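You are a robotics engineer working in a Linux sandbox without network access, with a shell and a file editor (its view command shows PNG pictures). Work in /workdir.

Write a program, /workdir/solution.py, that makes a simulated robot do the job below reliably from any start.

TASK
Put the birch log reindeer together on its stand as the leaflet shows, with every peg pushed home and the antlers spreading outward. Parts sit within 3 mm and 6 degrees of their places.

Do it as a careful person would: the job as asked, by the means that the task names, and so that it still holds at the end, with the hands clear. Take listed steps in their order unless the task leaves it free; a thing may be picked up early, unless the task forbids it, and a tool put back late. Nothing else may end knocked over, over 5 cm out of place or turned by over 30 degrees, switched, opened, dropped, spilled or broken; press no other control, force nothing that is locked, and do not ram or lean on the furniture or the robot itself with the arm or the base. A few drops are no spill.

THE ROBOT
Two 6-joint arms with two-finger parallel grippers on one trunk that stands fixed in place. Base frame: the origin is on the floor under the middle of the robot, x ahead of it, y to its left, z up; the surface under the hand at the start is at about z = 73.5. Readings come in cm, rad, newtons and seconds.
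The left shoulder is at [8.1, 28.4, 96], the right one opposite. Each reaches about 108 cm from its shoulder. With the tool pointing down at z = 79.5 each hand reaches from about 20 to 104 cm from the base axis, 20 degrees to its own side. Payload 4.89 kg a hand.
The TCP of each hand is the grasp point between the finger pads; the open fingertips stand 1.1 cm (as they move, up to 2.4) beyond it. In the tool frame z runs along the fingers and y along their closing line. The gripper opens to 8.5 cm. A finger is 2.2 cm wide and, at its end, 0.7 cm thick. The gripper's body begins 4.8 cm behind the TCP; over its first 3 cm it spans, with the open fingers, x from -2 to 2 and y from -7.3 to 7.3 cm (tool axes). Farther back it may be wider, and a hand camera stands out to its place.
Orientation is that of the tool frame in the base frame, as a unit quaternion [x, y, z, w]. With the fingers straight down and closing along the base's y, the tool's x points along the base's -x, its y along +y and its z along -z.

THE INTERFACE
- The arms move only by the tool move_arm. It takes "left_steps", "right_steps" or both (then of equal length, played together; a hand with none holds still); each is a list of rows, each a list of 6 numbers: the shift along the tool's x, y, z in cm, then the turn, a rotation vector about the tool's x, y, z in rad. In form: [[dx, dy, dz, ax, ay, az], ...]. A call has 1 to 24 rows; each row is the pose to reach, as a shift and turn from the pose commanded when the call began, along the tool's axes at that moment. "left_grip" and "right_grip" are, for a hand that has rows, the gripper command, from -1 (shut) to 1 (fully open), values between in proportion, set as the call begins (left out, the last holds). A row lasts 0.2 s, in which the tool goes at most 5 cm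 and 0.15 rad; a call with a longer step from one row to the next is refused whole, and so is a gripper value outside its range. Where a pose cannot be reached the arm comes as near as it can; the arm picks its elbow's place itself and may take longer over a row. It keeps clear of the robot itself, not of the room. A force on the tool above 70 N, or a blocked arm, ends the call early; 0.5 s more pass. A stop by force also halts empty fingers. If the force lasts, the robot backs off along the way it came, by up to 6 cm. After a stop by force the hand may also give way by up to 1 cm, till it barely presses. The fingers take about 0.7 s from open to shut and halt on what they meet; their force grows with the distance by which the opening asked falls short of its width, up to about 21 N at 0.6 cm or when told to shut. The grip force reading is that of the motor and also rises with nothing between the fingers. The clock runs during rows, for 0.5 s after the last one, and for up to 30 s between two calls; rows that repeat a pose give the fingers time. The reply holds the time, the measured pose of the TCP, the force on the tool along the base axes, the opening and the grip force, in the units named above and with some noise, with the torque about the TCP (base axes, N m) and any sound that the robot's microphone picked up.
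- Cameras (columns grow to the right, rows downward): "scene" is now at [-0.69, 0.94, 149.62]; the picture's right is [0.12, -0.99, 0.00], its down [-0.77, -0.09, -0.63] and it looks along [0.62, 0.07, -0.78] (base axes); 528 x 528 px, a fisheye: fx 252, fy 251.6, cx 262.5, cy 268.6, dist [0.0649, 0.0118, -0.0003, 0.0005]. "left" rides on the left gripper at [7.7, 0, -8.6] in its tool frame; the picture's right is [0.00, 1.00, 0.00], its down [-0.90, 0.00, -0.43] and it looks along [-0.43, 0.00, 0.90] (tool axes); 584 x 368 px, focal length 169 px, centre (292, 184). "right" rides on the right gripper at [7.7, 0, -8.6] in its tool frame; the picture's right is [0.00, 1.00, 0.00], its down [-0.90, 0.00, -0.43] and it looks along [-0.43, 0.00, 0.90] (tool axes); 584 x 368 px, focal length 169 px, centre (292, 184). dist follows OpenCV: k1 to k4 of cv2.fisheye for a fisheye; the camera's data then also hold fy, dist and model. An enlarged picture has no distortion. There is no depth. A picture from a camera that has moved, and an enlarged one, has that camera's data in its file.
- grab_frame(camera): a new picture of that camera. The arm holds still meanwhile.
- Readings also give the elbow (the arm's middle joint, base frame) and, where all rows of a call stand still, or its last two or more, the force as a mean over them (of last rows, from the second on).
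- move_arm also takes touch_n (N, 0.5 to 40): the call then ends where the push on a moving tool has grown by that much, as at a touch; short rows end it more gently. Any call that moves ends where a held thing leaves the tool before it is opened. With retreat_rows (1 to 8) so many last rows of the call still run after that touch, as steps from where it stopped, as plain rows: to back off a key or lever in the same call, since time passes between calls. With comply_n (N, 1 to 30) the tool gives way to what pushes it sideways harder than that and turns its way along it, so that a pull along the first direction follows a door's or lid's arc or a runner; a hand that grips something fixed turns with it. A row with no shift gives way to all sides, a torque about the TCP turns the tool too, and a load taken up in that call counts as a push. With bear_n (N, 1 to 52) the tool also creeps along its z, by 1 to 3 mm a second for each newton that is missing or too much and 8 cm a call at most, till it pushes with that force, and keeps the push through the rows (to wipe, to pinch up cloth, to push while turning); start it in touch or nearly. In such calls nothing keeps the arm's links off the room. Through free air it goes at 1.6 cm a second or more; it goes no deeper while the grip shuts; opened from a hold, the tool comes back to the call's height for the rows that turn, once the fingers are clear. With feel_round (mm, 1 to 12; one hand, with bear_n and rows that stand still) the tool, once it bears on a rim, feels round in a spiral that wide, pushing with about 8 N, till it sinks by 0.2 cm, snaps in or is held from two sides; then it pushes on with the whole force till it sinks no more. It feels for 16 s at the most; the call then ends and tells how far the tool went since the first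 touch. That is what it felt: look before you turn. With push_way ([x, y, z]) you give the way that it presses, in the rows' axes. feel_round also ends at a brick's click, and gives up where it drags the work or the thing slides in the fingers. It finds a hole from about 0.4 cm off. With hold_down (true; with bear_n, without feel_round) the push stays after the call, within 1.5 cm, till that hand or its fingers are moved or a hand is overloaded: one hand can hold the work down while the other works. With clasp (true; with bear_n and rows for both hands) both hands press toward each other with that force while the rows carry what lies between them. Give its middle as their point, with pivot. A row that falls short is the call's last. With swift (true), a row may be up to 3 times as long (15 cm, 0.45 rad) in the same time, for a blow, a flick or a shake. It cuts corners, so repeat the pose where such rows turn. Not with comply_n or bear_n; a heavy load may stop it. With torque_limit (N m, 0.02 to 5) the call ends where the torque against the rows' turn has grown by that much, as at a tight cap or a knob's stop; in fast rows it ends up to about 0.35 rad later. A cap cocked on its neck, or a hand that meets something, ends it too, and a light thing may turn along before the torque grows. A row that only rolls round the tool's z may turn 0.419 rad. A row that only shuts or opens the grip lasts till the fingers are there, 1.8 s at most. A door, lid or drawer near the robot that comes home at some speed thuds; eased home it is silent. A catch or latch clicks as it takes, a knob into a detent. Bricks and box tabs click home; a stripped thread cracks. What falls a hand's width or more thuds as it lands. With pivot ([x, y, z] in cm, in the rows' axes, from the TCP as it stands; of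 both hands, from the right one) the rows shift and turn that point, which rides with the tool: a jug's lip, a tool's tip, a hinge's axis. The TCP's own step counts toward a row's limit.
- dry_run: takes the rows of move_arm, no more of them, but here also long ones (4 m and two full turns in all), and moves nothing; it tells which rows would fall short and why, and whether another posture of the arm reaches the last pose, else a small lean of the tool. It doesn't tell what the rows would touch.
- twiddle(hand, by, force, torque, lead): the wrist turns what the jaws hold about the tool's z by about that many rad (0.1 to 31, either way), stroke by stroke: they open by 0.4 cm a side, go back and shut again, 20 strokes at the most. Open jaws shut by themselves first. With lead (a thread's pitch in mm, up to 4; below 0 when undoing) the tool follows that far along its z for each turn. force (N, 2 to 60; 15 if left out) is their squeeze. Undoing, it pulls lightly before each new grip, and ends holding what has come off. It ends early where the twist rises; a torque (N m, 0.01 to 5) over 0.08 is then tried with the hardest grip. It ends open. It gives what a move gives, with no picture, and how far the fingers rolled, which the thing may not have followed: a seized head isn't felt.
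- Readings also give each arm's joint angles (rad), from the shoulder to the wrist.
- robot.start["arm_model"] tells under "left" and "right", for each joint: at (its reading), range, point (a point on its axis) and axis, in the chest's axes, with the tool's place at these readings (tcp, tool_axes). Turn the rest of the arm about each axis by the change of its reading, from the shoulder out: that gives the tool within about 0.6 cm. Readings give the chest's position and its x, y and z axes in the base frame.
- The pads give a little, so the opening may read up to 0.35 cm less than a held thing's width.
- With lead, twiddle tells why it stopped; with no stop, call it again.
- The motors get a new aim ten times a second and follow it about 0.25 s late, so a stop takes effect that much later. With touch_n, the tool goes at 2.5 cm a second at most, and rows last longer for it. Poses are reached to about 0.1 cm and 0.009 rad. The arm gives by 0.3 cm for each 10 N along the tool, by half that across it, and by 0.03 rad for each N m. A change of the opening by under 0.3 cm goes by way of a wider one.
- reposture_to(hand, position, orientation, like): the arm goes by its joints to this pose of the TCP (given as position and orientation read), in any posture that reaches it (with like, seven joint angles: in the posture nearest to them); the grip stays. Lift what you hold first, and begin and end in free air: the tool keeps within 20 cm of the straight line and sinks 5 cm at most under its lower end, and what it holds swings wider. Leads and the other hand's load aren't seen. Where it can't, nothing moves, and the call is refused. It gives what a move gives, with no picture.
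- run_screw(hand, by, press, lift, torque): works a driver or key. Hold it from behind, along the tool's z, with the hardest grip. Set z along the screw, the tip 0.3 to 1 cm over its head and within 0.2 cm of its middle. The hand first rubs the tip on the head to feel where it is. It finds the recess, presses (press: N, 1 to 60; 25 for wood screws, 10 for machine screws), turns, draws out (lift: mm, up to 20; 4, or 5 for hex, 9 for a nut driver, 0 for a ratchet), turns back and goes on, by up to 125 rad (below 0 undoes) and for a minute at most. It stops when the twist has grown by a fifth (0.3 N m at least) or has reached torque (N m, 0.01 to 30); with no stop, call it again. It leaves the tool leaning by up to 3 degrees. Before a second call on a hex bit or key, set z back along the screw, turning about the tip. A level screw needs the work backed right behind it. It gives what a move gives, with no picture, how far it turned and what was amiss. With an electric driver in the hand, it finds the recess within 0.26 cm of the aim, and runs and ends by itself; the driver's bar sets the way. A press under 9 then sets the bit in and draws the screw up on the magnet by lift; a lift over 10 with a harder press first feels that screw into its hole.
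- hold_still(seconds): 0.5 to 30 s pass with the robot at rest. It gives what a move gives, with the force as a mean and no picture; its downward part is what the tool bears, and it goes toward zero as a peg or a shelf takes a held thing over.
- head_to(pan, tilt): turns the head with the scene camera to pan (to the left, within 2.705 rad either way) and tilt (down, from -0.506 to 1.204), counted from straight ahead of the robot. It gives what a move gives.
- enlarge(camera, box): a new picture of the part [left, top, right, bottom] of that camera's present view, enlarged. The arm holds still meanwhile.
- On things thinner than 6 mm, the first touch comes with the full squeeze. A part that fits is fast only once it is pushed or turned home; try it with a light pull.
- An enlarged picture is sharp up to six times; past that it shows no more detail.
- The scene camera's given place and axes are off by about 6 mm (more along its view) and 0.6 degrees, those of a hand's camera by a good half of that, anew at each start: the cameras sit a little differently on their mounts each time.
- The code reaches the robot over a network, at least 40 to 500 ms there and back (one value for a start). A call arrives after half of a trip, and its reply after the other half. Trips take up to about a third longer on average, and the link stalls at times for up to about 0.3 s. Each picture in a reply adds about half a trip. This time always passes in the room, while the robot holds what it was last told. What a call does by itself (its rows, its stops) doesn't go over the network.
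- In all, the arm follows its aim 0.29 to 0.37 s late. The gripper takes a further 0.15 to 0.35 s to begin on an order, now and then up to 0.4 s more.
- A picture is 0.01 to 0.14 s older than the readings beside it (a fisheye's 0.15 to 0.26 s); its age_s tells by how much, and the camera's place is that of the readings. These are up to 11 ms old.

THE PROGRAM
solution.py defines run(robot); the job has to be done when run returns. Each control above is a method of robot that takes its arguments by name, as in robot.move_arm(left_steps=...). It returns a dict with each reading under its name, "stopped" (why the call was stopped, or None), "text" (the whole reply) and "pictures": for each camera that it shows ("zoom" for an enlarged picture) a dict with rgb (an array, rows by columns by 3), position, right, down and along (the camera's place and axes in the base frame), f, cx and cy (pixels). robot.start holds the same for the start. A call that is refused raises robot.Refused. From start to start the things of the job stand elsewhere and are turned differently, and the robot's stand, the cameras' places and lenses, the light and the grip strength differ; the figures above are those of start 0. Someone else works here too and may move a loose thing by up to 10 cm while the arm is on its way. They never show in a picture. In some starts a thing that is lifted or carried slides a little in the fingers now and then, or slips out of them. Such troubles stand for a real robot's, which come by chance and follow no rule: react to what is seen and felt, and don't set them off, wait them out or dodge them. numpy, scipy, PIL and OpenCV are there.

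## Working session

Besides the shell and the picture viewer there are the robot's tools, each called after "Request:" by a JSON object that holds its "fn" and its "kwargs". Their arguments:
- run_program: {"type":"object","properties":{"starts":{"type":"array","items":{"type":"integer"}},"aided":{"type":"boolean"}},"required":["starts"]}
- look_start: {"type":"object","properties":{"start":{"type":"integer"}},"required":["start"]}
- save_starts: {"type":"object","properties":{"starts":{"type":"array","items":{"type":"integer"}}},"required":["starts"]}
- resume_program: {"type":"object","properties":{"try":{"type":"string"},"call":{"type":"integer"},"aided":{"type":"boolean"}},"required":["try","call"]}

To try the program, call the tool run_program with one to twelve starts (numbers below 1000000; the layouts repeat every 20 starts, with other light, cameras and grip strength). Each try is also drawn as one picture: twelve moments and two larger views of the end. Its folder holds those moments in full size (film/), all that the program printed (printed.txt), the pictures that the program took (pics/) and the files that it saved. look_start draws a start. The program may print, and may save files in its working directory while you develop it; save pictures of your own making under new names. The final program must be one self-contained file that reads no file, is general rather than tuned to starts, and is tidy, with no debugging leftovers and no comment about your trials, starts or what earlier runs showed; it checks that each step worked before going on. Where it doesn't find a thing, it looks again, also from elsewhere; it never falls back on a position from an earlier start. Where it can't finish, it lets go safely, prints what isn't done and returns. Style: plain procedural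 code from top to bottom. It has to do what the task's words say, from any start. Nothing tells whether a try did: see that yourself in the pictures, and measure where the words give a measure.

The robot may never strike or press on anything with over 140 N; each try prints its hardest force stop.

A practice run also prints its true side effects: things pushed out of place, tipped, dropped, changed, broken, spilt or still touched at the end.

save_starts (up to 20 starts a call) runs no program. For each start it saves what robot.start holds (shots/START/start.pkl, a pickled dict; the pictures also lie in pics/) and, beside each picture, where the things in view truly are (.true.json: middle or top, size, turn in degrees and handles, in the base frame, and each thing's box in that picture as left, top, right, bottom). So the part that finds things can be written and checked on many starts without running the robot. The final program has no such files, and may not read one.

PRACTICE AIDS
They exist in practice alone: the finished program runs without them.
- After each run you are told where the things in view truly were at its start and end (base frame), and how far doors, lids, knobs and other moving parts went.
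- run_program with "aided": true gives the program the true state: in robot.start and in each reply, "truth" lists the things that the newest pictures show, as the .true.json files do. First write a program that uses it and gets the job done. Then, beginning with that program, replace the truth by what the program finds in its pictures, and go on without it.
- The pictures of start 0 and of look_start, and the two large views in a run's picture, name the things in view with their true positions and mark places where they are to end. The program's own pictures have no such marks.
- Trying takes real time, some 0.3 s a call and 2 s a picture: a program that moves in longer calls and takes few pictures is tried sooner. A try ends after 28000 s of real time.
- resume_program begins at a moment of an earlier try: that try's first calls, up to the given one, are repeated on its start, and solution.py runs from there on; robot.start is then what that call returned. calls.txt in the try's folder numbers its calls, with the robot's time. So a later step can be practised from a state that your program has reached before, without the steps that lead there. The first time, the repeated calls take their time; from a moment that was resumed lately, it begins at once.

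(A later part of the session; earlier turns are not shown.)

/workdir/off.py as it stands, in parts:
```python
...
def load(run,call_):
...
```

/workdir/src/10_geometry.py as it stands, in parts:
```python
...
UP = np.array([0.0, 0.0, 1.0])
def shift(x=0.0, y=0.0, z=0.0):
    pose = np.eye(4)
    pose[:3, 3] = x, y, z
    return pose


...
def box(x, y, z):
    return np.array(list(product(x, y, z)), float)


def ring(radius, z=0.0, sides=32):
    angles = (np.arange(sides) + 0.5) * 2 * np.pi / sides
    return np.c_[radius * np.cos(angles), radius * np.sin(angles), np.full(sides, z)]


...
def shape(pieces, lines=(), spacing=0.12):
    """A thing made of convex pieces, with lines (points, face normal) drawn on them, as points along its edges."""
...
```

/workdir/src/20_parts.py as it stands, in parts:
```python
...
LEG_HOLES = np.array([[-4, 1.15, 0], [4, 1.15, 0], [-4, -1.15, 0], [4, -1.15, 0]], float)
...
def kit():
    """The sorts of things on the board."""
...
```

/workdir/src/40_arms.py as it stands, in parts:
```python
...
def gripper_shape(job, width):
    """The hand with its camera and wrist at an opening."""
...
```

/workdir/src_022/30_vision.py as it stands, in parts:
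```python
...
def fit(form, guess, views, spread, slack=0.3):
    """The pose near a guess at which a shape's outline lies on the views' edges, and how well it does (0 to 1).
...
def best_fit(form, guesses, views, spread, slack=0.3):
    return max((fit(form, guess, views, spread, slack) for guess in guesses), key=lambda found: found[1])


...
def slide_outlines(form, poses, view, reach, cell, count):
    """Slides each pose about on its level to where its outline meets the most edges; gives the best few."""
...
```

```bash
cd /workdir; ONLY="[0,7,8,12]" timeout 500 python t19.py 2 14 "first antler,second antler" 2>&1 | cut -c1-330
```

```text
   noway left [  37.    6.   81.   84.   37. -110.] [ 46.  12. 103.  23.  -0.  87.] 0room:leg 1,leg 3,leg 4,body 0room:body 1room:body 0room:body 1room:body 0room:body 1room:body 0room:body 1room:body 0room:body 1room:body
#0 first antler [ 0. -2.] down [-0. 1. -0.]: l w0.8 lean 75 FAIL there is no way to carry the first antler to its place 5s
   noway right [ 41. -14.  86.   0.   0.   0.] [ 42. -22.  81.  28.  39. -68.] 0link: 0link: 1link: 1link: 2link: 1link: 2link: 1link: 2link: 1link: 2link:
   noway right [ 41. -14.  86.   0.   0.   0.] [ 42. -22.  81.  42. -31. 102.] 0link: 0link: 1link: 1link: 2link: 1link: 2link: 1link: 2link: 1link: 2link:
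   noway right [ 40. -18.  80.  28. -20. 105.] [ 39.  16. 101. -56.  35.  73.] 0room:board 1room:head 2ik 1ik 2ik 1ik 2ik 1ik 2lim 1ik 2ik
#7 second antler [24. -3.] down [-0. 1. -0.]: r w0.8 lean 30 FAIL there is no way to carry the second antler to its place 12s
   noway right [ 45.  19. 101. -32. -38. -86.] [ 46. -32. 109.   0.   0.   0.] 0ik 0ik 0ik 0ik 0ik 0ik 0ik 0ik 0ik 0ik 0ik
#8 first antler [22. -2.] down [-0. -1. -0.]: r w4.25 lean 45 -> seat 45; FAIL there is no free way for the right hand 4s
   noway right [ 35. -11.  80. -18.  26.  67.] [ 46.  11. 101.  57. -35.  73.] 0room:board,second antler 0room:second antler 0room:second antler 0room:second antler 0room:second antler 0room:second antler 0room:second antler 0room:second antler 0room:second antler 0room:second antler 0room:second antler
#12 first antler [24. -9.] down [-0. 1. -0.]: r w0.8 lean 30 FAIL there is no way to carry the first antler to its place 2s
```

Request:
{"fn": "run_program", "kwargs": {"starts": [20,21,22,23,24,25,26,27,28,29,30,31], "aided": true}}

```text
start 20: the program ran to its end; ended at 257 s after 175 calls; force stops 0; side effects: none; picture: runs/023_start20/film.png
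truly, at the start (base frame, cm): birch leg middle [49.5, -7.5, 79.0], turned -90.0 degrees; birch leg middle [49.5, -12.5, 79.0], turned -90.0 degrees; birch leg middle [49.5, -17.5, 79.0], turned -90.0 degrees; birch leg middle [49.5, -22.5, 79.0], turned -90.0 degrees; birch log body middle [55.7, 41.9, 77.4], turned 66.0 degrees; reindeer neck middle [30.6, -27.6, 76.6], turned 95.0 degrees; birch log head middle [46.3, 27.2, 76.0], turned 121.0 degrees; antler middle [33.4, -15.5, 78.3], turned 90.0 degrees; antler middle [37.7, -20.5, 78.3], turned -90.0 degrees; reindeer nose middle [35.6, 41.2, 76.7], turned 90.0 degrees; leaflet middle [67.9, 10.0, 87.7], turned -90.0 degrees; reindeer project board middle [49.3, 10.0, 75.6], turned -90.0 degrees; big lime striped ribbon spool middle [79.8, -49.0, 76.8], turned -90.0 degrees; oval log stand middle [42.6, 10.0, 75.4], turned -90.0 degrees
truly, at the end (base frame, cm): birch leg middle [49.5, -7.5, 79.0], turned -90.0 degrees; birch leg middle [49.5, -12.5, 79.0], turned -90.0 degrees; birch leg middle [49.5, -17.5, 79.0], turned -90.0 degrees; birch leg middle [49.5, -22.5, 79.0], turned -90.0 degrees; birch log body middle [55.7, 41.9, 77.4], turned 66.0 degrees; reindeer neck middle [30.6, -27.6, 76.6], turned 95.0 degrees; birch log head middle [46.3, 27.2, 76.0], turned 121.0 degrees; antler middle [33.4, -15.5, 78.3], turned 90.0 degrees; antler middle [37.7, -20.5, 78.3], turned -90.0 degrees; reindeer nose middle [35.6, 41.2, 76.7], turned 90.0 degrees
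Setback: the right camera has not seen the stand's holes often enough.
Setback: the right camera has not seen the stand's holes often enough.
Stopping: the right camera has not seen the stand's holes often enough.
Not done: leg 1, leg 2, leg 3, leg 4, body, neck, head, first antler, second antler, nose.

start 21: the program ran to its end; ended at 966 s after 488 calls; force stops 0; side effects: none; picture: runs/023_start21/film.png
truly, at the start (base frame, cm): birch leg middle [49.6, -17.5, 79.0], turned -90.0 degrees; birch leg middle [49.6, -22.5, 79.0], turned -90.0 degrees; birch leg middle [49.6, -27.5, 79.0], turned -90.0 degrees; birch leg middle [49.6, -32.5, 79.0], turned -90.0 degrees; birch log body middle [46.2, 32.4, 77.4], turned -156.0 degrees; reindeer neck middle [28.4, -29.2, 76.6], turned 141.0 degrees; birch log head middle [51.8, 16.6, 76.0], turned -16.0 degrees; antler middle [33.4, -25.5, 78.3], turned 90.0 degrees; antler middle [37.7, -30.5, 78.3], turned -90.0 degrees; reindeer nose middle [35.5, 31.2, 76.7], turned 90.0 degrees; leaflet middle [67.9, 0.0, 87.7], turned -90.0 degrees; reindeer project board middle [49.3, 0.0, 75.6], turned -90.0 degrees; oval log stand middle [42.5, 0.0, 75.4], turned -90.0 degrees
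truly, at the end (base frame, cm): birch leg middle [43.7, 4.0, 79.4], turned -89.0 degrees; birch leg middle [43.7, -4.0, 79.4], turned -90.0 degrees; birch leg middle [41.4, 4.0, 79.4], turned -89.0 degrees; birch leg middle [41.4, -4.0, 79.4], turned -90.0 degrees; birch log body middle [42.6, -0.4, 85.4], turned -90.0 degrees; reindeer neck middle [42.5, 4.3, 87.8], turned -180.0 degrees; birch log head middle [42.5, 4.8, 90.6], turned -89.0 degrees; antler middle [39.7, 3.1, 94.8], turned 91.0 degrees; antler middle [45.4, 3.2, 94.8], turned -89.0 degrees; reindeer nose middle [42.4, 8.0, 90.3], turned 145.0 degrees
The reindeer is complete.

start 22: the program ran to its end; ended at 2781 s after 666 calls; force stops 0; side effects: none; picture: runs/023_start22/film.png
truly, at the start (base frame, cm): birch leg middle [54.5, -22.5, 79.0], turned -90.0 degrees; birch leg middle [54.5, -27.5, 79.0], turned -90.0 degrees; birch leg middle [54.5, -32.5, 79.0], turned -90.0 degrees; birch leg middle [54.5, -37.5, 79.0], turned -90.0 degrees; birch log body middle [40.6, 37.0, 77.4], turned 52.0 degrees; reindeer neck middle [44.8, -23.8, 76.6], turned -21.0 degrees; birch log head middle [34.4, -8.9, 76.0], turned -5.0 degrees; antler middle [38.4, -30.5, 78.3], turned 90.0 degrees; antler middle [42.7, -35.5, 78.3], turned -90.0 degrees; reindeer nose middle [40.6, 26.2, 76.7], turned 90.0 degrees; leaflet middle [72.9, -5.0, 87.7], turned -90.0 degrees; reindeer project board middle [54.3, -5.0, 75.6], turned -90.0 degrees; oval log stand middle [47.5, -5.0, 75.4], turned -90.0 degrees; big lime striped ribbon spool middle [84.8, -64.0, 76.8], turned -90.0 degrees
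truly, at the end (base frame, cm): birch leg middle [48.7, -1.0, 79.4], turned -90.0 degrees; birch leg middle [48.7, -9.0, 79.4], turned -90.0 degrees; birch leg middle [46.4, -1.0, 79.4], turned -90.0 degrees; birch leg middle [46.4, -9.0, 79.4], turned -90.0 degrees; birch log body middle [40.6, 37.0, 77.4], turned 52.0 degrees; reindeer neck middle [44.8, -23.8, 76.6], turned -21.0 degrees; birch log head middle [34.4, -8.9, 76.0], turned -5.0 degrees; antler middle [38.4, -30.5, 78.3], turned 90.0 degrees; antler middle [42.7, -35.5, 78.3], turned -90.0 degrees; reindeer nose middle [40.6, 26.2, 76.7], turned 92.0 degrees
Setback: the body has moved.
Setback: the body has moved.
Setback: there is no way to take the body.
Setback: the body has moved.
Setback: the body has moved.
Setback: the body has moved.
Setback: the body has moved.
Setback: the body has moved.
Setback: there is no way to take the body.
Setback: the body has moved.
Setback: the body has moved.
Setback: the body has moved.
Setback: the body has moved.
Setback: the body has moved.
Setback: the body has moved.
Setback: the body has moved.
Stopping: the work does not get any further.
Not done: body, neck, head, first antler, second antler, nose.

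start 23: the program ran to its end; ended at 847 s after 513 calls; force stops 0; side effects: none; picture: runs/023_start23/film.png
truly, at the start (base frame, cm): birch leg middle [54.5, -22.5, 79.0], turned -90.0 degrees; birch leg middle [54.5, -27.5, 79.0], turned -90.0 degrees; birch leg middle [54.5, -32.5, 79.0], turned -90.0 degrees; birch leg middle [54.5, -37.5, 79.0], turned -90.0 degrees; birch log body middle [31.9, 29.4, 77.4], turned 106.0 degrees; reindeer neck middle [60.5, -42.8, 76.6], turned -151.0 degrees; birch log head middle [29.7, 15.6, 76.0], turned 153.0 degrees; antler middle [38.4, -30.5, 78.3], turned 90.0 degrees; antler middle [42.7, -35.5, 78.3], turned -90.0 degrees; leaflet middle [72.9, -5.0, 87.7], turned -90.0 degrees; reindeer project board middle [54.3, -5.0, 75.6], turned -90.0 degrees; oval log stand middle [47.5, -5.0, 75.4], turned -90.0 degrees; big lime striped ribbon spool middle [84.8, -64.0, 76.8], turned -90.0 degrees
truly, at the end (base frame, cm): birch leg middle [48.7, -1.0, 79.4], turned -90.0 degrees; birch leg middle [48.7, -9.0, 79.4], turned -91.0 degrees; birch leg middle [46.4, -1.0, 79.4], turned -91.0 degrees; birch leg middle [46.4, -9.0, 79.4], turned -90.0 degrees; birch log body middle [47.6, -5.4, 85.4], turned -90.0 degrees; reindeer neck middle [47.6, -0.8, 87.8], turned -90.0 degrees; birch log head middle [47.5, -0.3, 90.6], turned -90.0 degrees; antler middle [44.7, -1.9, 94.8], turned 90.0 degrees; antler middle [50.4, -1.9, 94.8], turned -90.0 degrees; reindeer nose middle [47.5, 2.9, 90.3], turned 145.0 degrees
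The reindeer is complete.

start 24: the program ran to its end; ended at 794 s after 487 calls; force stops 0; side effects: none; picture: runs/023_start24/film.png
truly, at the start (base frame, cm): birch leg middle [49.5, -12.5, 79.0], turned -90.0 degrees; birch leg middle [49.5, -17.5, 79.0], turned -90.0 degrees; birch leg middle [49.5, -22.5, 79.0], turned -90.0 degrees; birch leg middle [49.5, -27.5, 79.0], turned -90.0 degrees; birch log body middle [46.2, 40.4, 77.4], turned -91.0 degrees; reindeer neck middle [59.0, -29.6, 76.6], turned 179.0 degrees; birch log head middle [27.5, 17.9, 76.0], turned -164.0 degrees; antler middle [33.4, -20.5, 78.3], turned 90.0 degrees; antler middle [37.7, -25.5, 78.3], turned -90.0 degrees; reindeer nose middle [35.6, 36.2, 76.7], turned 90.0 degrees; big lime striped ribbon spool middle [79.8, -54.0, 76.8], turned -90.0 degrees; leaflet middle [67.9, 5.0, 87.7], turned -90.0 degrees; oval log stand middle [42.6, 5.0, 75.4], turned -90.0 degrees; reindeer project board middle [49.3, 5.0, 75.6], turned -90.0 degrees
truly, at the end (base frame, cm): birch leg middle [43.7, 9.0, 79.4], turned -90.0 degrees; birch leg middle [43.7, 1.0, 79.4], turned -91.0 degrees; birch leg middle [41.4, 9.0, 79.4], turned -91.0 degrees; birch leg middle [41.4, 1.0, 79.4], turned -90.0 degrees; birch log body middle [42.5, 4.6, 85.4], turned -90.0 degrees; reindeer neck middle [42.5, 9.2, 87.8], turned 180.0 degrees; birch log head middle [42.6, 9.7, 90.6], turned -91.0 degrees; antler middle [39.7, 8.1, 94.8], turned 89.0 degrees; antler middle [45.4, 8.0, 94.8], turned -91.0 degrees; reindeer nose middle [42.6, 12.9, 90.3], turned 143.0 degrees
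The reindeer is complete.

start 25: the program ran to its end; ended at 936 s after 591 calls; force stops 0; side effects: none; picture: runs/023_start25/film.png
truly, at the start (base frame, cm): birch leg middle [54.5, -12.5, 79.0], turned -90.0 degrees; birch leg middle [54.5, -17.5, 79.0], turned -90.0 degrees; birch leg middle [54.5, -22.5, 79.0], turned -90.0 degrees; birch leg middle [54.5, -27.5, 79.0], turned -90.0 degrees; birch log body middle [52.0, 24.9, 77.4], turned -14.0 degrees; reindeer neck middle [43.9, -8.3, 76.6], turned 91.0 degrees; birch log head middle [35.8, -6.2, 76.0], turned 28.0 degrees; antler middle [38.4, -20.5, 78.3], turned 90.0 degrees; antler middle [42.7, -25.5, 78.3], turned -90.0 degrees; reindeer nose middle [40.6, 36.2, 76.7], turned 90.0 degrees; oval log stand middle [47.6, 5.0, 75.4], turned -90.0 degrees; leaflet middle [72.9, 5.0, 87.7], turned -90.0 degrees; reindeer project board middle [54.3, 5.0, 75.6], turned -90.0 degrees; big lime striped ribbon spool middle [84.8, -54.0, 76.8], turned -90.0 degrees
truly, at the end (base frame, cm): birch leg middle [48.7, 8.9, 79.4], turned -89.0 degrees; birch leg middle [48.7, 1.0, 79.4], turned -89.0 degrees; birch leg middle [46.4, 9.0, 79.4], turned -89.0 degrees; birch leg middle [46.4, 1.0, 79.4], turned -89.0 degrees; birch log body middle [47.6, 4.6, 85.4], turned -91.0 degrees; reindeer neck middle [47.6, 9.2, 87.8], turned 89.0 degrees; birch log head middle [47.6, 9.7, 90.6], turned -91.0 degrees; antler middle [44.7, 8.1, 94.8], turned 89.0 degrees; antler middle [50.4, 8.0, 94.8], turned -91.0 degrees; reindeer nose middle [47.7, 12.9, 90.3], turned 127.0 degrees
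Setback: the head cannot be made out in the fingers.
The reindeer is complete.

start 26: the program ran to its end; ended at 970 s after 538 calls; force stops 0; side effects: none; picture: runs/023_start26/film.png
truly, at the start (base frame, cm): birch leg middle [49.5, -12.5, 79.0], turned -90.0 degrees; birch leg middle [49.5, -17.5, 79.0], turned -90.0 degrees; birch leg middle [49.5, -22.5, 79.0], turned -90.0 degrees; birch leg middle [49.5, -27.5, 79.0], turned -90.0 degrees; birch log body middle [53.1, 34.6, 77.4], turned 121.0 degrees; reindeer neck middle [31.0, 17.9, 76.6], turned 127.0 degrees; birch log head middle [28.3, -3.9, 76.0], turned 166.0 degrees; antler middle [33.4, -20.5, 78.3], turned 90.0 degrees; antler middle [37.7, -25.5, 78.3], turned -90.0 degrees; leaflet middle [67.9, 5.0, 87.7], turned -90.0 degrees; big lime striped ribbon spool middle [79.8, -54.0, 76.8], turned -90.0 degrees; reindeer project board middle [49.3, 5.0, 75.6], turned -90.0 degrees; oval log stand middle [42.6, 5.0, 75.4], turned -90.0 degrees
truly, at the end (base frame, cm): birch leg middle [43.7, 9.0, 79.4], turned -90.0 degrees; birch leg middle [43.7, 1.0, 79.4], turned -90.0 degrees; birch leg middle [41.4, 9.0, 79.4], turned -90.0 degrees; birch leg middle [41.4, 1.0, 79.4], turned -90.0 degrees; birch log body middle [42.5, 4.6, 85.4], turned -89.0 degrees; reindeer neck middle [42.5, 9.2, 87.8], turned 1.0 degrees; birch log head middle [42.5, 9.7, 90.6], turned -89.0 degrees; antler middle [39.7, 8.0, 94.8], turned 91.0 degrees; antler middle [45.4, 8.0, 94.8], turned -89.0 degrees; reindeer nose middle [42.4, 12.9, 90.3], turned 148.0 degrees
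Setback: the left camera has not seen the stand's holes often enough.
Setback: the left camera has not seen the stand's holes often enough.
The reindeer is complete.

start 27: the program ran to its end; ended at 823 s after 487 calls; force stops 0; side effects: none; picture: runs/023_start27/film.png
truly, at the start (base frame, cm): birch leg middle [49.5, -7.5, 79.0], turned -90.0 degrees; birch leg middle [49.5, -12.5, 79.0], turned -90.0 degrees; birch leg middle [49.5, -17.5, 79.0], turned -90.0 degrees; birch leg middle [49.5, -22.5, 79.0], turned -90.0 degrees; birch log body middle [54.1, 39.4, 77.4], turned 118.0 degrees; reindeer neck middle [51.0, -27.1, 76.6], turned -80.0 degrees; birch log head middle [38.3, 34.0, 76.0], turned 86.0 degrees; antler middle [33.4, -15.5, 78.3], turned 90.0 degrees; antler middle [37.7, -20.5, 78.3], turned -90.0 degrees; leaflet middle [67.9, 10.0, 87.7], turned -90.0 degrees; reindeer project board middle [49.3, 10.0, 75.6], turned -90.0 degrees; oval log stand middle [42.6, 10.0, 75.4], turned -90.0 degrees
truly, at the end (base frame, cm): birch leg middle [43.7, 13.9, 79.4], turned -89.0 degrees; birch leg middle [43.7, 5.9, 79.4], turned -89.0 degrees; birch leg middle [41.4, 13.9, 79.4], turned -90.0 degrees; birch leg middle [41.4, 5.9, 79.4], turned -90.0 degrees; birch log body middle [42.6, 9.6, 85.4], turned -89.0 degrees; reindeer neck middle [42.5, 14.2, 87.8], turned 1.0 degrees; birch log head middle [42.5, 14.7, 90.6], turned -89.0 degrees; antler middle [39.6, 13.1, 94.8], turned 91.0 degrees; antler middle [45.3, 13.1, 94.8], turned -89.0 degrees; reindeer nose middle [42.4, 17.9, 90.3], turned 161.0 degrees
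The reindeer is complete.

start 28: the program ran to its end; ended at 946 s after 573 calls; force stops 0; side effects: none; picture: runs/023_start28/film.png
truly, at the start (base frame, cm): birch leg middle [49.6, -12.5, 79.0], turned -90.0 degrees; birch leg middle [49.6, -17.5, 79.0], turned -90.0 degrees; birch leg middle [49.6, -22.5, 79.0], turned -90.0 degrees; birch leg middle [49.6, -27.5, 79.0], turned -90.0 degrees; birch log body middle [35.5, 25.0, 77.4], turned -65.0 degrees; reindeer neck middle [27.0, -13.2, 76.6], turned 125.0 degrees; birch log head middle [29.3, 7.2, 76.0], turned -15.0 degrees; antler middle [33.4, -20.5, 78.3], turned 90.0 degrees; antler middle [37.7, -25.5, 78.3], turned -90.0 degrees; reindeer nose middle [35.5, 36.2, 76.7], turned 90.0 degrees; leaflet middle [67.9, 5.0, 87.7], turned -90.0 degrees; big lime striped ribbon spool middle [79.8, -54.0, 76.8], turned -90.0 degrees; reindeer project board middle [49.3, 5.0, 75.6], turned -90.0 degrees; oval log stand middle [42.5, 5.0, 75.4], turned -90.0 degrees
truly, at the end (base frame, cm): birch leg middle [43.7, 9.0, 79.4], turned -90.0 degrees; birch leg middle [43.7, 1.0, 79.4], turned -105.0 degrees; birch leg middle [41.4, 9.0, 79.4], turned -72.0 degrees; birch leg middle [41.4, 1.0, 79.4], turned -90.0 degrees; birch log body middle [42.5, 4.6, 85.4], turned -90.0 degrees; reindeer neck middle [42.5, 9.3, 87.8], turned -180.0 degrees; birch log head middle [42.5, 9.8, 90.6], turned -90.0 degrees; antler middle [39.7, 8.2, 94.8], turned 90.0 degrees; antler middle [45.3, 8.1, 94.8], turned -90.0 degrees; reindeer nose middle [42.5, 13.0, 90.3], turned 92.0 degrees
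Setback: the body has left the fingers.
The reindeer is complete.

start 29: the program ran to its end; ended at 820 s after 485 calls; force stops 0; side effects: none; picture: runs/023_start29/film.png
truly, at the start (base frame, cm): birch leg middle [49.6, -17.5, 79.0], turned -90.0 degrees; birch leg middle [49.6, -22.5, 79.0], turned -90.0 degrees; birch leg middle [49.6, -27.5, 79.0], turned -90.0 degrees; birch leg middle [49.6, -32.5, 79.0], turned -90.0 degrees; birch log body middle [54.8, 30.6, 77.4], turned -33.0 degrees; reindeer neck middle [45.8, -21.2, 76.6], turned 88.0 degrees; birch log head middle [26.4, -2.5, 76.0], turned 67.0 degrees; antler middle [33.4, -25.5, 78.3], turned 90.0 degrees; antler middle [37.7, -30.5, 78.3], turned -90.0 degrees; reindeer nose middle [35.5, 31.2, 76.7], turned 90.0 degrees; leaflet middle [67.9, 0.0, 87.7], turned -90.0 degrees; reindeer project board middle [49.3, 0.0, 75.6], turned -90.0 degrees; oval log stand middle [42.5, 0.0, 75.4], turned -90.0 degrees
truly, at the end (base frame, cm): birch leg middle [43.7, 4.0, 79.4], turned -90.0 degrees; birch leg middle [43.7, -4.0, 79.4], turned -90.0 degrees; birch leg middle [41.4, 3.9, 79.4], turned -90.0 degrees; birch leg middle [41.4, -4.1, 79.4], turned -76.0 degrees; birch log body middle [42.6, -0.4, 85.4], turned -90.0 degrees; reindeer neck middle [42.6, 4.2, 87.8], turned 90.0 degrees; birch log head middle [42.6, 4.7, 90.6], turned -91.0 degrees; antler middle [39.7, 3.1, 94.8], turned 89.0 degrees; antler middle [45.4, 3.0, 94.8], turned -91.0 degrees; reindeer nose middle [42.6, 7.9, 90.3], turned 162.0 degrees
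The reindeer is complete.

start 30: the program ran to its end; ended at 767 s after 486 calls; force stops 0; side effects: none; picture: runs/023_start30/film.png
truly, at the start (base frame, cm): birch leg middle [49.5, -7.5, 79.0], turned -90.0 degrees; birch leg middle [49.5, -12.5, 79.0], turned -90.0 degrees; birch leg middle [49.5, -17.5, 79.0], turned -90.0 degrees; birch leg middle [49.5, -22.5, 79.0], turned -90.0 degrees; birch log body middle [48.4, 42.1, 77.4], turned 153.0 degrees; reindeer neck middle [39.8, -16.1, 76.6], turned 8.0 degrees; birch log head middle [32.2, 6.9, 76.0], turned 84.0 degrees; antler middle [33.4, -15.5, 78.3], turned 90.0 degrees; antler middle [37.7, -20.5, 78.3], turned -90.0 degrees; reindeer nose middle [35.6, 41.2, 76.7], turned 90.0 degrees; leaflet middle [67.9, 10.0, 87.7], turned -90.0 degrees; reindeer project board middle [49.3, 10.0, 75.6], turned -90.0 degrees; oval log stand middle [42.6, 10.0, 75.4], turned -90.0 degrees; big lime striped ribbon spool middle [79.8, -49.0, 76.8], turned -90.0 degrees
truly, at the end (base frame, cm): birch leg middle [43.7, 14.0, 79.4], turned -89.0 degrees; birch leg middle [43.7, 6.0, 79.4], turned -89.0 degrees; birch leg middle [41.4, 14.0, 79.4], turned -89.0 degrees; birch leg middle [41.4, 6.0, 79.4], turned -90.0 degrees; birch log body middle [42.6, 9.6, 85.4], turned -90.0 degrees; reindeer neck middle [42.6, 14.2, 87.8], turned 91.0 degrees; birch log head middle [42.6, 14.7, 90.6], turned -88.0 degrees; antler middle [39.8, 13.1, 94.8], turned 92.0 degrees; antler middle [45.5, 13.3, 94.8], turned -88.0 degrees; reindeer nose middle [42.5, 18.0, 90.3], turned 134.0 degrees
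The reindeer is complete.

start 31: the program ran to its end; ended at 1022 s after 597 calls; force stops 0; side effects: none; picture: runs/023_start31/film.png
truly, at the start (base frame, cm): birch leg middle [54.5, -22.5, 79.0], turned -90.0 degrees; birch leg middle [54.5, -27.5, 79.0], turned -90.0 degrees; birch leg middle [54.5, -32.5, 79.0], turned -90.0 degrees; birch leg middle [54.5, -37.5, 79.0], turned -90.0 degrees; birch log body middle [52.6, 9.8, 77.4], turned 163.0 degrees; reindeer neck middle [42.4, -43.2, 76.6], turned 98.0 degrees; birch log head middle [30.4, 23.9, 76.0], turned 88.0 degrees; antler middle [38.4, -30.5, 78.3], turned 90.0 degrees; antler middle [42.7, -35.5, 78.3], turned -90.0 degrees; reindeer nose middle [40.6, 26.2, 76.7], turned 90.0 degrees; leaflet middle [72.9, -5.0, 87.7], turned -90.0 degrees; oval log stand middle [47.5, -5.0, 75.4], turned -90.0 degrees; reindeer project board middle [54.3, -5.0, 75.6], turned -90.0 degrees
truly, at the end (base frame, cm): birch leg middle [48.7, -1.0, 79.4], turned -89.0 degrees; birch leg middle [48.7, -9.0, 79.4], turned -89.0 degrees; birch leg middle [46.4, -1.0, 79.4], turned -68.0 degrees; birch leg middle [46.4, -9.0, 79.4], turned -88.0 degrees; birch log body middle [47.5, -5.3, 85.4], turned -90.0 degrees; reindeer neck middle [47.5, -0.7, 87.8], turned -179.0 degrees; birch log head middle [47.5, -0.2, 90.6], turned -89.0 degrees; antler middle [44.7, -1.8, 94.8], turned 91.0 degrees; antler middle [50.3, -1.7, 94.8], turned -89.0 degrees; reindeer nose middle [47.4, 3.0, 90.3], turned 44.0 degrees
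Setback: the left camera has not seen the stand's holes often enough.
Setback: the head has left the fingers.
Setback: the head cannot be made out in the fingers.
The reindeer is complete.
```

```bash
cd /workdir; cat lg fl sm; head -c 9000 runs/023_start20/log.txt | cut -c1-210
```

```text
#!/bin/bash
# lg RUN [from-pattern] [all]
f=/workdir/runs/$1/log.txt
if [ -n "$3" ]; then g=' pic '; else g=' pic \| move \| park '; fi
sed -n "/${2:-.}/,\$p" $f | grep -v "$g" | sed 's/  */ /g; s/\[ /[/g; s/ \]/]/g' | cut -c1-200
#!/bin/bash
# fl RUN FROMCALL TOCALL
awk -v a=$2 -v b=$3 '{n=substr($3,2)+0; if(n>=a&&n<=b) print}' /workdir/runs/$1/log.txt | grep -v " pic \| park \|'touch_n': 3}" | sed 's/  */ /g; s/\[ /[/g; s/ \]/]/g; s/^ //; s/STOP stopped in row \([0-9]*\) ([a-z ]*):\(.\{22\}\).*/STOP \1\2/; s/ F \[[^]]*\]//; s/-0\. /0 /g; s/0\. /0 /g' | cut -d' ' -f3- | cut -c1-150
#!/bin/bash
for r in /workdir/runs/$1*; do echo $(basename $r) $(grep -c ' sits .* True' $r/log.txt) ok; grep -h '!!\| sits .* False\|end$' $r/log.txt | sed 's/  */ /g; s/\[ /[/g; s/ \]/]/g; s/ plan.*//' | cut -c1-170; done
   3.5    19 #1    move left 2 {} [ 58.27  33.86 110.02   0.     0.     0.  ] F [0.0, -0.2, -0.4] w 8.53  
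   3.5    19 #1 park left
   5.7    23 #3    move left 5 {} [ 45.98  32.   109.02   0.    -0.11   0.  ] F [-0.2, -0.1, 1.2] w 8.53  
   7.5    25 #4    move right 5 {} [ 61.66 -18.99 109.97   0.     0.     0.  ] F [-0.1, -0.3, -0.1] w 8.53  
   7.5    25 #4 park right
  10.1    29 #6    move right 7 {} [ 45.92 -31.88 108.95   0.11  -0.11   0.  ] F [0.6, 0.7, -0.2] w 8.53  
  12.6    35 #9    pic 0 scene f 328
  12.6    43 #9    fit0 stand [0] 0.81 [43.61  9.07 76.4  -0.   -0.   90.31] d [ 0.21  0.07  0.   -0.   -0.    0.31]
  12.6    47 #9    fit1 board [0] 0.54 [ 43.53   9.41  74.4    0.    -0.   -89.55] d [-0.08  0.34  0.    0.   -0.    0.14]
  12.6    52 #9    fit2 leaflet [0] 0.56 [ 60.59   8.64  74.4    0.    -0.   -89.21] d [-0.14 -0.3   0.   -0.    0.    0.34]
  24.6    63 #11    move left 10 {} [41.71  8.98 95.39  0.11  0.    0.  ] F [0.4, 0.6, -0.3] w 8.53  
  25.8    66 #13    pic 1 left f 843
  25.8    68 #13    fit3 stand [1] 0.73 [ 42.92  10.15  75.74   0.    -0.   -89.71] d [ 0.21 -0.11 -0.66  0.   -0.   -0.02]
  28.6    73 #15    move left 4 {} [47.25  9.2  86.89 -0.12 24.96  0.12] F [0.0, 0.1, 0.2] w 8.53  
  29.8    76 #17    pic 2 left f 615
  29.8    77 #17    fit4 stand [2] 0.79 [ 42.65  10.15  75.63   0.    -0.   -89.74] d [-0.05  0.18 -0.77  0.   -0.   -0.05]
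  33.8    83 #19    move left 10 {} [43.56  9.12 84.21  0.12  0.12 70.05] F [-0.2, -0.1, 0.8] w 8.53  
  35.0    88 #21    pic 3 left f 363
  35.0    88 #21    fit5 stand [3] 0.80 [ 42.55  10.36  75.72   0.     0.   -89.71] d [ 0.14  0.1  -0.68  0.    0.   -0.02]
  39.1    93 #23    move left 10 {} [ 39.58   8.92  86.64   0.23 -22.15  -0.12] F [-0.1, -0.1, 0.4] w 8.53  
  40.3    97 #25    pic 4 left f 598
  40.3    99 #25    fit6 stand [4] 0.59 [ 43.17  10.14  75.91  -0.     0.   -89.7 ] d [ 0.46  0.17 -0.49 -0.    0.   -0.01]
  44.3   105 #27    move left 10 {} [ 43.12  10.06  86.4    0.    -0.24 -70.21] F [-0.2, 0.3, -0.2] w 8.53  
  45.6   110 #29    pic 5 left f 417
  45.6   111 #29    fit7 stand [5] 0.82 [ 42.84   9.74  75.73   0.     0.   -89.64] d [ 0.14 -0.23 -0.67  0.    0.    0.05]
  49.5   116 #31    move left 9 {} [41.63 29.11 86.38  0.11  0.    0.  ] F [0.6, -0.1, -0.3] w 8.53  
  50.7   120 #33    pic 6 left f 586
  50.7   122 #33    fit8 stand [6] 0.64 [ 43.07  10.09  75.65   0.     0.   -89.94] d [ 0.36 -0.78 -0.75  0.   -0.   -0.25]
  50.7   122 #33 park left
  55.0   127 #35    move left 11 {} [ 46.13  49.51 109.07  -0.11   0.46  -0.  ] F [0.1, 0.2, 0.3] w 8.53  
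  59.4   132 #37    move right 15 {} [41.54  8.99 95.51  0.    0.    0.  ] F [0.3, -0.4, 0.1] w 8.53  
  60.5   136 #39    pic 7 right f 850
  60.5   138 #39    fit9 stand [7] 0.34 [ 42.59   9.92  76.25  -0.     0.   -90.04] d [-0.12 -0.05 -0.15  0.    0.   -0.35]
  63.4   142 #41    move right 4 {} [47.38  9.1  86.85  0.   24.82 -0.12] F [0.0, 0.2, -0.6] w 8.53  
  64.6   145 #43    pic 8 right f 612
  64.6   146 #43    fit10 stand [8] 0.37 [ 42.62   9.89  76.57   0.    -0.   -90.08] d [-0.08 -0.07  0.17  0.   -0.   -0.39]
  68.6   151 #45    move right 10 {} [43.67  9.1  84.31  0.12  0.24 70.21] F [-0.2, 0.5, -0.1] w 8.53  
  69.8   155 #47    pic 9 right f 363
  69.8   156 #47    fit11 stand [9] 0.51 [ 42.63   9.89  76.78   0.     0.   -88.35] d [-0.08 -0.08  0.38  0.    0.    1.34]
  73.8   160 #49    move right 10 {} [ 39.33   9.08  86.59   0.12 -22.01   0.  ] F [-0.2, 0.1, 0.0] w 8.53  
  75.0   164 #51    pic 10 right f 603
  75.0   165 #51    fit12 stand [10] 0.59 [ 41.93   9.91  76.86   0.    -0.   -90.09] d [-0.48 -0.06  0.46  0.   -0.   -0.4 ]
  78.9   168 #53    move right 10 {} [ 43.46  10.    86.46   0.12  -0.37 -70.05] F [-0.5, -0.7, 0.3] w 8.53  
  80.1   172 #55    pic 11 right f 414
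  80.1   174 #55    fit13 stand [11] 0.41 [ 42.44   9.88  76.55   0.     0.   -90.  ] d [ 0.03 -0.09  0.15  0.   -0.   -0.31]
  84.0   179 #57    move right 9 {} [ 41.46 -11.12  86.3    0.34   0.     0.11] F [0.1, 0.5, 0.0] w 8.53  
  85.2   182 #59    pic 12 right f 590
  85.2   184 #59    fit14 stand [12] 0.34 [ 42.36  10.24  76.39  -0.    -0.   -89.6 ] d [-0.04  0.28 -0.01 -0.   -0.    0.09]
  87.1   186 #60    move left 1 {} [ 46.15  49.48 109.98   0.     0.46   0.  ] F [0.3, 0.1, -0.4] w 8.53  
  87.1   186 #60 park left
  90.3   189 #61    move right 12 {} [ 41.63 -11.01 109.96   0.11   0.     0.23] F [-0.3, 0.2, -0.3] w 8.53  
  90.3   189 #61 park right
  93.1   193 #63    move right 8 {} [ 45.98 -31.87 109.06   0.11   0.11  -0.34] F [-0.6, -0.4, -0.1] w 8.53  
  95.5   197 #66    pic 13 scene f 328
  95.5   224 #66    fit15 stand [13] 0.80 [43.6   9.06 76.4  -0.   -0.   90.3 ] d [ 0.2   0.06  0.   -0.   -0.    0.3 ]
  95.5   233 #66    fit16 board [13] 0.47 [ 43.48   9.4   74.4    0.    -0.   -89.43] d [-0.12  0.34  0.    0.   -0.    0.27]
  95.5   239 #66    fit17 leaflet [13] 0.57 [ 60.6    8.64  74.4    0.    -0.   -89.21] d [-0.08 -0.33  0.   -0.    0.    0.23]
 108.7   249 #68    move left 15 {} [41.56  8.96 95.43 -0.23  0.11 -0.  ] F [0.5, -0.4, 0.3] w 8.53  
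 109.8   252 #70    pic 14 left f 850
 109.8   254 #70    fit18 stand [14] 0.72 [ 42.93  10.16  75.74   0.     0.   -89.69] d [ 0.23  0.19 -0.66  0.   -0.    0.01]
 112.6   258 #72    move left 4 {} [47.59  8.99 86.86  0.23 24.82  0.12] F [-0.4, -0.9, -0.9] w 8.53  
 113.8   260 #74    pic 15 left f 612
 113.8   263 #74    fit19 stand [15] 0.79 [ 42.65  10.16  75.62   0.    -0.   -89.73] d [-0.06 -0.11 -0.78  0.   -0.   -0.03]
 117.8   267 #76    move left 10 {} [43.5   9.14 84.3  -0.24  0.   69.89] F [0.1, 0.8, 0.1] w 8.53  
 119.0   270 #78    pic 16 left f 365
 119.0   272 #78    fit20 stand [16] 0.80 [ 42.53  10.35  75.7    0.     0.   -89.72] d [ 0.13  0.38 -0.7   0.    0.   -0.02]
 123.0   277 #80    move left 10 {} [ 39.56   9.02  86.59   0.23 -21.9    0.12] F [-0.6, -0.3, 0.6] w 8.53  
 124.2   280 #82    pic 17 left f 598
 124.2   282 #82    fit21 stand [17] 0.59 [ 43.17  10.14  75.88  -0.     0.   -89.68] d [ 0.47  0.17 -0.52 -0.    0.    0.02]
 128.2   286 #84    move left 10 {} [ 43.18  10.09  86.42  -0.12   0.   -70.3 ] F [-0.4, 0.2, 0.1] w 8.53  
 129.4   289 #86    pic 18 left f 418
 129.4   291 #86    fit22 stand [18] 0.82 [ 42.84   9.7   75.72  -0.     0.   -89.65] d [ 0.13 -0.27 -0.68  0.    0.    0.05]
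 133.2   295 #88    move left 9 {} [41.73 29.04 86.43  0.11 -0.23  0.  ] F [0.2, -0.1, -0.9] w 8.53  
 134.4   298 #90    pic 19 left f 586
 134.4   300 #90    fit23 stand [19] 0.64 [ 43.09  10.08  75.66   0.     0.   -89.93] d [ 0.39 -0.78 -0.74  0.   -0.   -0.23]
 134.4   301 #90 park left
 138.6   306 #92    move left 11 {} [ 45.79  49.48 108.8    0.     0.11  -0.11] F [-0.3, 0.2, 0.1] w 8.53  
 143.0   311 #94    move right 15 {} [41.41  9.07 95.32 -0.    0.11  0.23] F [0.3, -0.9, -0.5] w 8.53  
 144.1   315 #96    pic 20 right f 850
 144.1   317 #96    fit24 stand [20] 0.46 [ 42.38   9.78  76.61  -0.    -0.   -91.46] d [-0.32  0.11  0.21 -0.    0.   -1.76]
 146.8   321 #98    move right 4 {} [47.32  8.95 86.96  0.   24.71 -0.12] F [-0.1, 0.4, 0.4] w 8.53  
 148.1   324 #100    pic 21 right f 615
 148.1   325 #100    fit25 stand [21] 0.37 [ 42.63   9.9   76.56   0.    -0.   -90.11] d [-0.08 -0.06  0.16  0.   -0.   -0.41]
 152.0   331 #102    move right 10 {} [43.57  9.09 84.33  0.24  0.24 70.05] F [0.0, 0.4, 0.3] w 8.53  
 153.2   335 #104    pic 22 right f 365
 153.2   338 #104    fit26 stand [22] 0.54 [ 42.44   9.85  76.81   0.     0.   -91.52] d [ 0.03 -0.12  0.41  0.   -0.   -1.82]
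 157.2   345 #106    move right 10 {} [ 39.45   9.11  86.59  -0.12 -22.15   0.23] F [-0.4, 0.2, -0.8] w 8.53  
 158.6   348 #108    pic 23 right f 601
 158.6   350 #108    fit27 stand [23] 0.59 [ 41.93   9.92  76.86   0.    -0.   -90.09] d [-0.47 -0.04  0.46  0.   -0.   -0.39]
 162.6   355 #110    move right 10 {} [ 43.32   9.9   86.35  -0.12   0.12 -70.05] F [0.1, 0.1, -0.4] w 8.53  
 163.8   359 #112    pic 24 right f 414
 163.8   362 #112    fit28 stand [24] 0.41 [ 42.45   9.89  76.54   0.     0.   -90.  ] d [ 0.05 -0.08  0.14  0.   -0.   -0.3 ]
 167.6   367 #114    move right 9 {} [ 41.47 -11.02  86.42   0.11  -0.23  -0.23] F [1.1, 0.4, -0.3] w 8.53  
 168.8   370 #116    pic 25 right f 590
 168.8   372 #116    fit29 stand [25] 0.34 [ 42.37  10.23  76.4   -0.    -0.   -89.51] d [-0.03  0.26  0.   -0.   -0.    0.19]
 170.8   375 #117    move left 1 {} [ 45.88  49.45 110.05   0.     0.11  -0.11] F [-0.4, 0.3, 0.2] w 8.53  
 170.8   375 #117 park left
 174.0   378 #118    move right 12 {} [ 41.49 -10.81 109.97   0.23  -0.23  -0.23] F [-0.3, -0.7, -0.2] w 8.53  
 174.0   378 #118 park right
 176.9   382 #120    move right 8 {} [ 46.15 -32.05 108.92   0.11  -0.11   0.23] F [0.6, -0.6, 0.4] w 8.53  
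 179.2   386 #123    pic 26 scene f 328
 179.2   407 #123    fit30 stand [26] 0.80 [43.6   9.06 76.4  -0.   -0.   90.31] d [ 0.2   0.06  0.   -0.   -0.    0.31]
 179.2   415 #123    fit31 board [26] 0.48 [ 43
```

```bash
cd /workdir; cat see.py; python see.py 023_start20 "[3,9,10,11,13,14]" 1.0; for r in runs/023*; do echo $r $(tail -1 $r/log.txt); done
```

```text
# see.py run_dir "fit ids" [scale]   |  see.py run_dir v "view ids"
exec(open('/workdir/dev2.py').read())
D=pickle.load(open(f'/workdir/runs/{sys.argv[1]}/dbg.pkl','rb'))
class J: grippers={}
K=kit(); ST={s[0]:s[1] for s in leaflet_steps()}
def form(n): return K[ST.get(n,n)].form
def view(i,carrier=np.eye(4),name=None):
    v=dict(D['views'][i]); v['image']=cv2.imdecode(v['jpg'],1).astype(np.float32); v['carrier']=carrier
    v['hiders']=[(gripper_shape(J,w),T) for w,T in v['hands']]+[(form(n),T) for n,T in v['poses'].items() if name and ST.get(n,n)!=name]
    return v
if __name__=='__main__' and len(sys.argv)>2:
    ims=[]
    if sys.argv[2]=='v':
        for i in eval(sys.argv[3]): ims.append(draw(view(i),[],float(sys.argv[4]) if len(sys.argv)>4 else .7,False,str(i)))
    else:
        for k in eval(sys.argv[2]):
            f=D['fits'][k]
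            for i,c in f['views']: ims.append(draw(view(i,c,f['name']),[(K[f['name']].form,f['pose'])],float(sys.argv[3]) if len(sys.argv)>3 else 1,True,'f%d v%d %.2f'%(k,i,f['score'])))
    sheet(ims)
runs/023_start20 257.1 552 #175 end
runs/023_start21 966.2 1958 #488 end
runs/023_start22 2693.8 7163 #666 end
runs/023_start23 847.1 1796 #513 end
runs/023_start24 793.5 1861 #487 end
runs/023_start25 935.5 1994 #591 end
runs/023_start26 969.7 1930 #538 end
runs/023_start27 823.0 1785 #487 end
runs/023_start28 946.0 2091 #573 end
runs/023_start29 820.1 1735 #485 end
runs/023_start30 766.7 1696 #486 end
runs/023_start31 1022.1 2045 #597 end
```

View /workdir/pics/a.png

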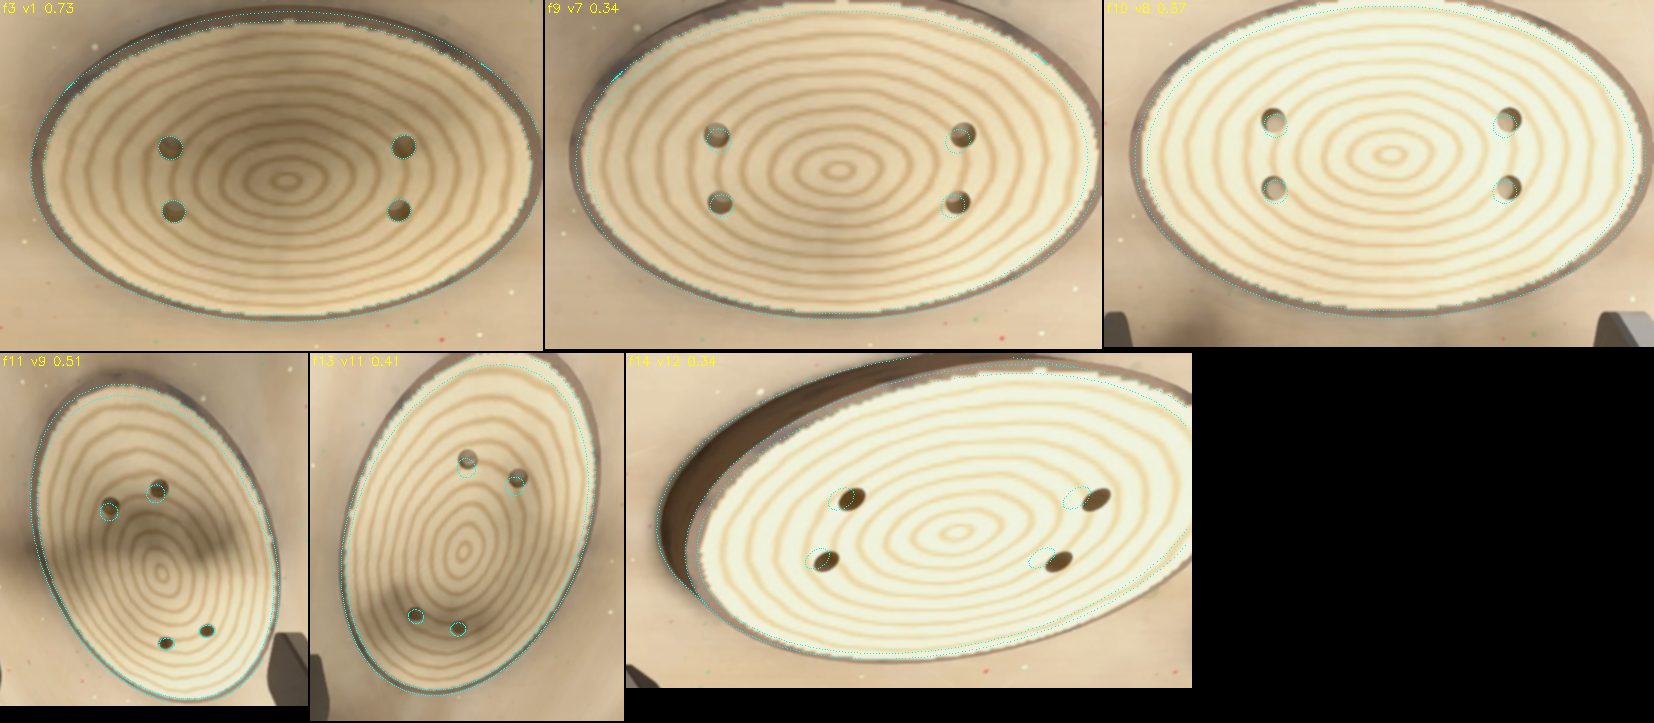

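```bash
cd /workdir; cat > t21.py <<'E'
exec(open('/workdir/dev2.py').read())
K=kit(); stand=K['stand'].form
hole = shape([box(*[(-0.01, 0.01)] * 3)], [(ring(0.41), UP)])
class J: grippers={}
for run in sys.argv[1:]:
    D=pickle.load(open(f'/workdir/runs/{run}/dbg.pkl','rb'))
    out=[]
    for v in D['views'][1:13]:
        if v['cam']=='scene' or 'stand' not in v['poses']: continue
        v=dict(v); v['image']=cv2.imdecode(v['jpg'],1).astype(np.float32); v['hiders']=[(gripper_shape(J,w),T) for w,T in v['hands']]
        S=v['poses']['stand']
        res=[]
        for hs in ([0],[-1.4,-0.7,0,0.7,1.4]):
            guesses=slide_outlines(stand,[shift(z=h)@S for h in hs],v,2.7,0.3,len(hs))
            seen,sc=best_fit(stand,guesses,[v],(1,1,0.5,0,0,2),0.3)
            holes=[fit(hole, seen @ shift(*place), [v], (0.2, 0.2, 0, 0, 0, 0), 0.08) for place in LEG_HOLES]
            res.append('%.2f/%.2f z%.1f'%(sc,min(s for _,s in holes),seen[2,3]-76.4))
        out.append(v['cam'][0]+' '+' -> '.join(res))
    print(run); print('\n'.join('   '+' | '.join(out[i:i+3]) for i in range(0,len(out),3)))
E
python t21.py 023_start20 023_start26 023_start31 023_start24
```

```text
023_start20
   l 0.73/0.90 z-0.7 -> 0.73/0.90 z-0.7 | l 0.80/0.86 z-0.8 -> 0.80/0.86 z-0.8 | l 0.80/0.85 z-0.7 -> 0.80/0.85 z-0.7
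   l 0.60/0.90 z-0.5 -> 0.60/0.90 z-0.5 | l 0.82/0.84 z-0.7 -> 0.82/0.84 z-0.7 | l 0.64/0.90 z-0.7 -> 0.64/0.90 z-0.7
   r 0.47/0.29 z0.2 -> 0.74/0.87 z0.6 | r 0.38/0.31 z0.2 -> 0.79/0.84 z0.7 | r 0.52/0.33 z0.4 -> 0.78/0.76 z0.6
   r 0.59/0.86 z0.5 -> 0.59/0.86 z0.5 | r 0.41/0.23 z0.2 -> 0.82/0.89 z0.6 | r 0.34/0.28 z0.1 -> 0.59/0.82 z0.7
023_start26
   l 0.38/0.44 z-0.0 -> 0.69/0.90 z0.7 | l 0.54/0.31 z0.3 -> 0.79/0.86 z0.6 | l 0.56/0.31 z0.4 -> 0.77/0.81 z0.7
   l 0.58/0.84 z0.6 -> 0.58/0.84 z0.6 | l 0.55/0.41 z0.4 -> 0.77/0.86 z0.7 | l 0.60/0.88 z0.5 -> 0.60/0.88 z0.5
   l 0.38/0.31 z-0.1 -> 0.69/0.89 z0.6 | l 0.54/0.30 z0.3 -> 0.79/0.85 z0.6 | l 0.49/0.38 z0.2 -> 0.77/0.73 z0.7
   l 0.47/0.28 z0.3 -> 0.54/0.85 z0.6 | l 0.55/0.45 z0.4 -> 0.77/0.81 z0.7
023_start31
   l 0.72/0.90 z0.7 -> 0.72/0.90 z0.7 | l 0.81/0.85 z0.8 -> 0.81/0.85 z0.8 | l 0.58/0.36 z0.4 -> 0.82/0.88 z0.7
   l 0.60/0.93 z0.4 -> 0.60/0.93 z0.4 | l 0.54/0.34 z0.4 -> 0.79/0.92 z0.7 | l 0.52/0.29 z0.5 -> 0.63/0.91 z0.7
   l 0.72/0.90 z0.7 -> 0.72/0.90 z0.7 | l 0.80/0.83 z0.8 -> 0.80/0.83 z0.8 | l 0.58/0.33 z0.4 -> 0.83/0.84 z0.7
   l 0.58/0.93 z0.5 -> 0.58/0.93 z0.5 | l 0.57/0.28 z0.4 -> 0.80/0.93 z0.7
023_start24
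   l 0.69/0.89 z0.2 -> 0.69/0.89 z0.2 | l 0.80/0.85 z0.3 -> 0.80/0.85 z0.3 | l 0.81/0.89 z0.2 -> 0.81/0.89 z0.2
   l 0.59/0.90 z-0.0 -> 0.59/0.90 z-0.0 | l 0.80/0.90 z0.1 -> 0.80/0.90 z0.1 | l 0.59/0.92 z0.3 -> 0.59/0.92 z0.3
   r 0.71/0.89 z-0.1 -> 0.71/0.89 z-0.1 | r 0.78/0.83 z-0.2 -> 0.78/0.83 z-0.2 | r 0.79/0.75 z-0.2 -> 0.79/0.75 z-0.2
   r 0.58/0.83 z-0.1 -> 0.58/0.83 z-0.1 | r 0.79/0.84 z-0.1 -> 0.79/0.84 z-0.1 | r 0.59/0.79 z-0.3 -> 0.59/0.79 z-0.3
```

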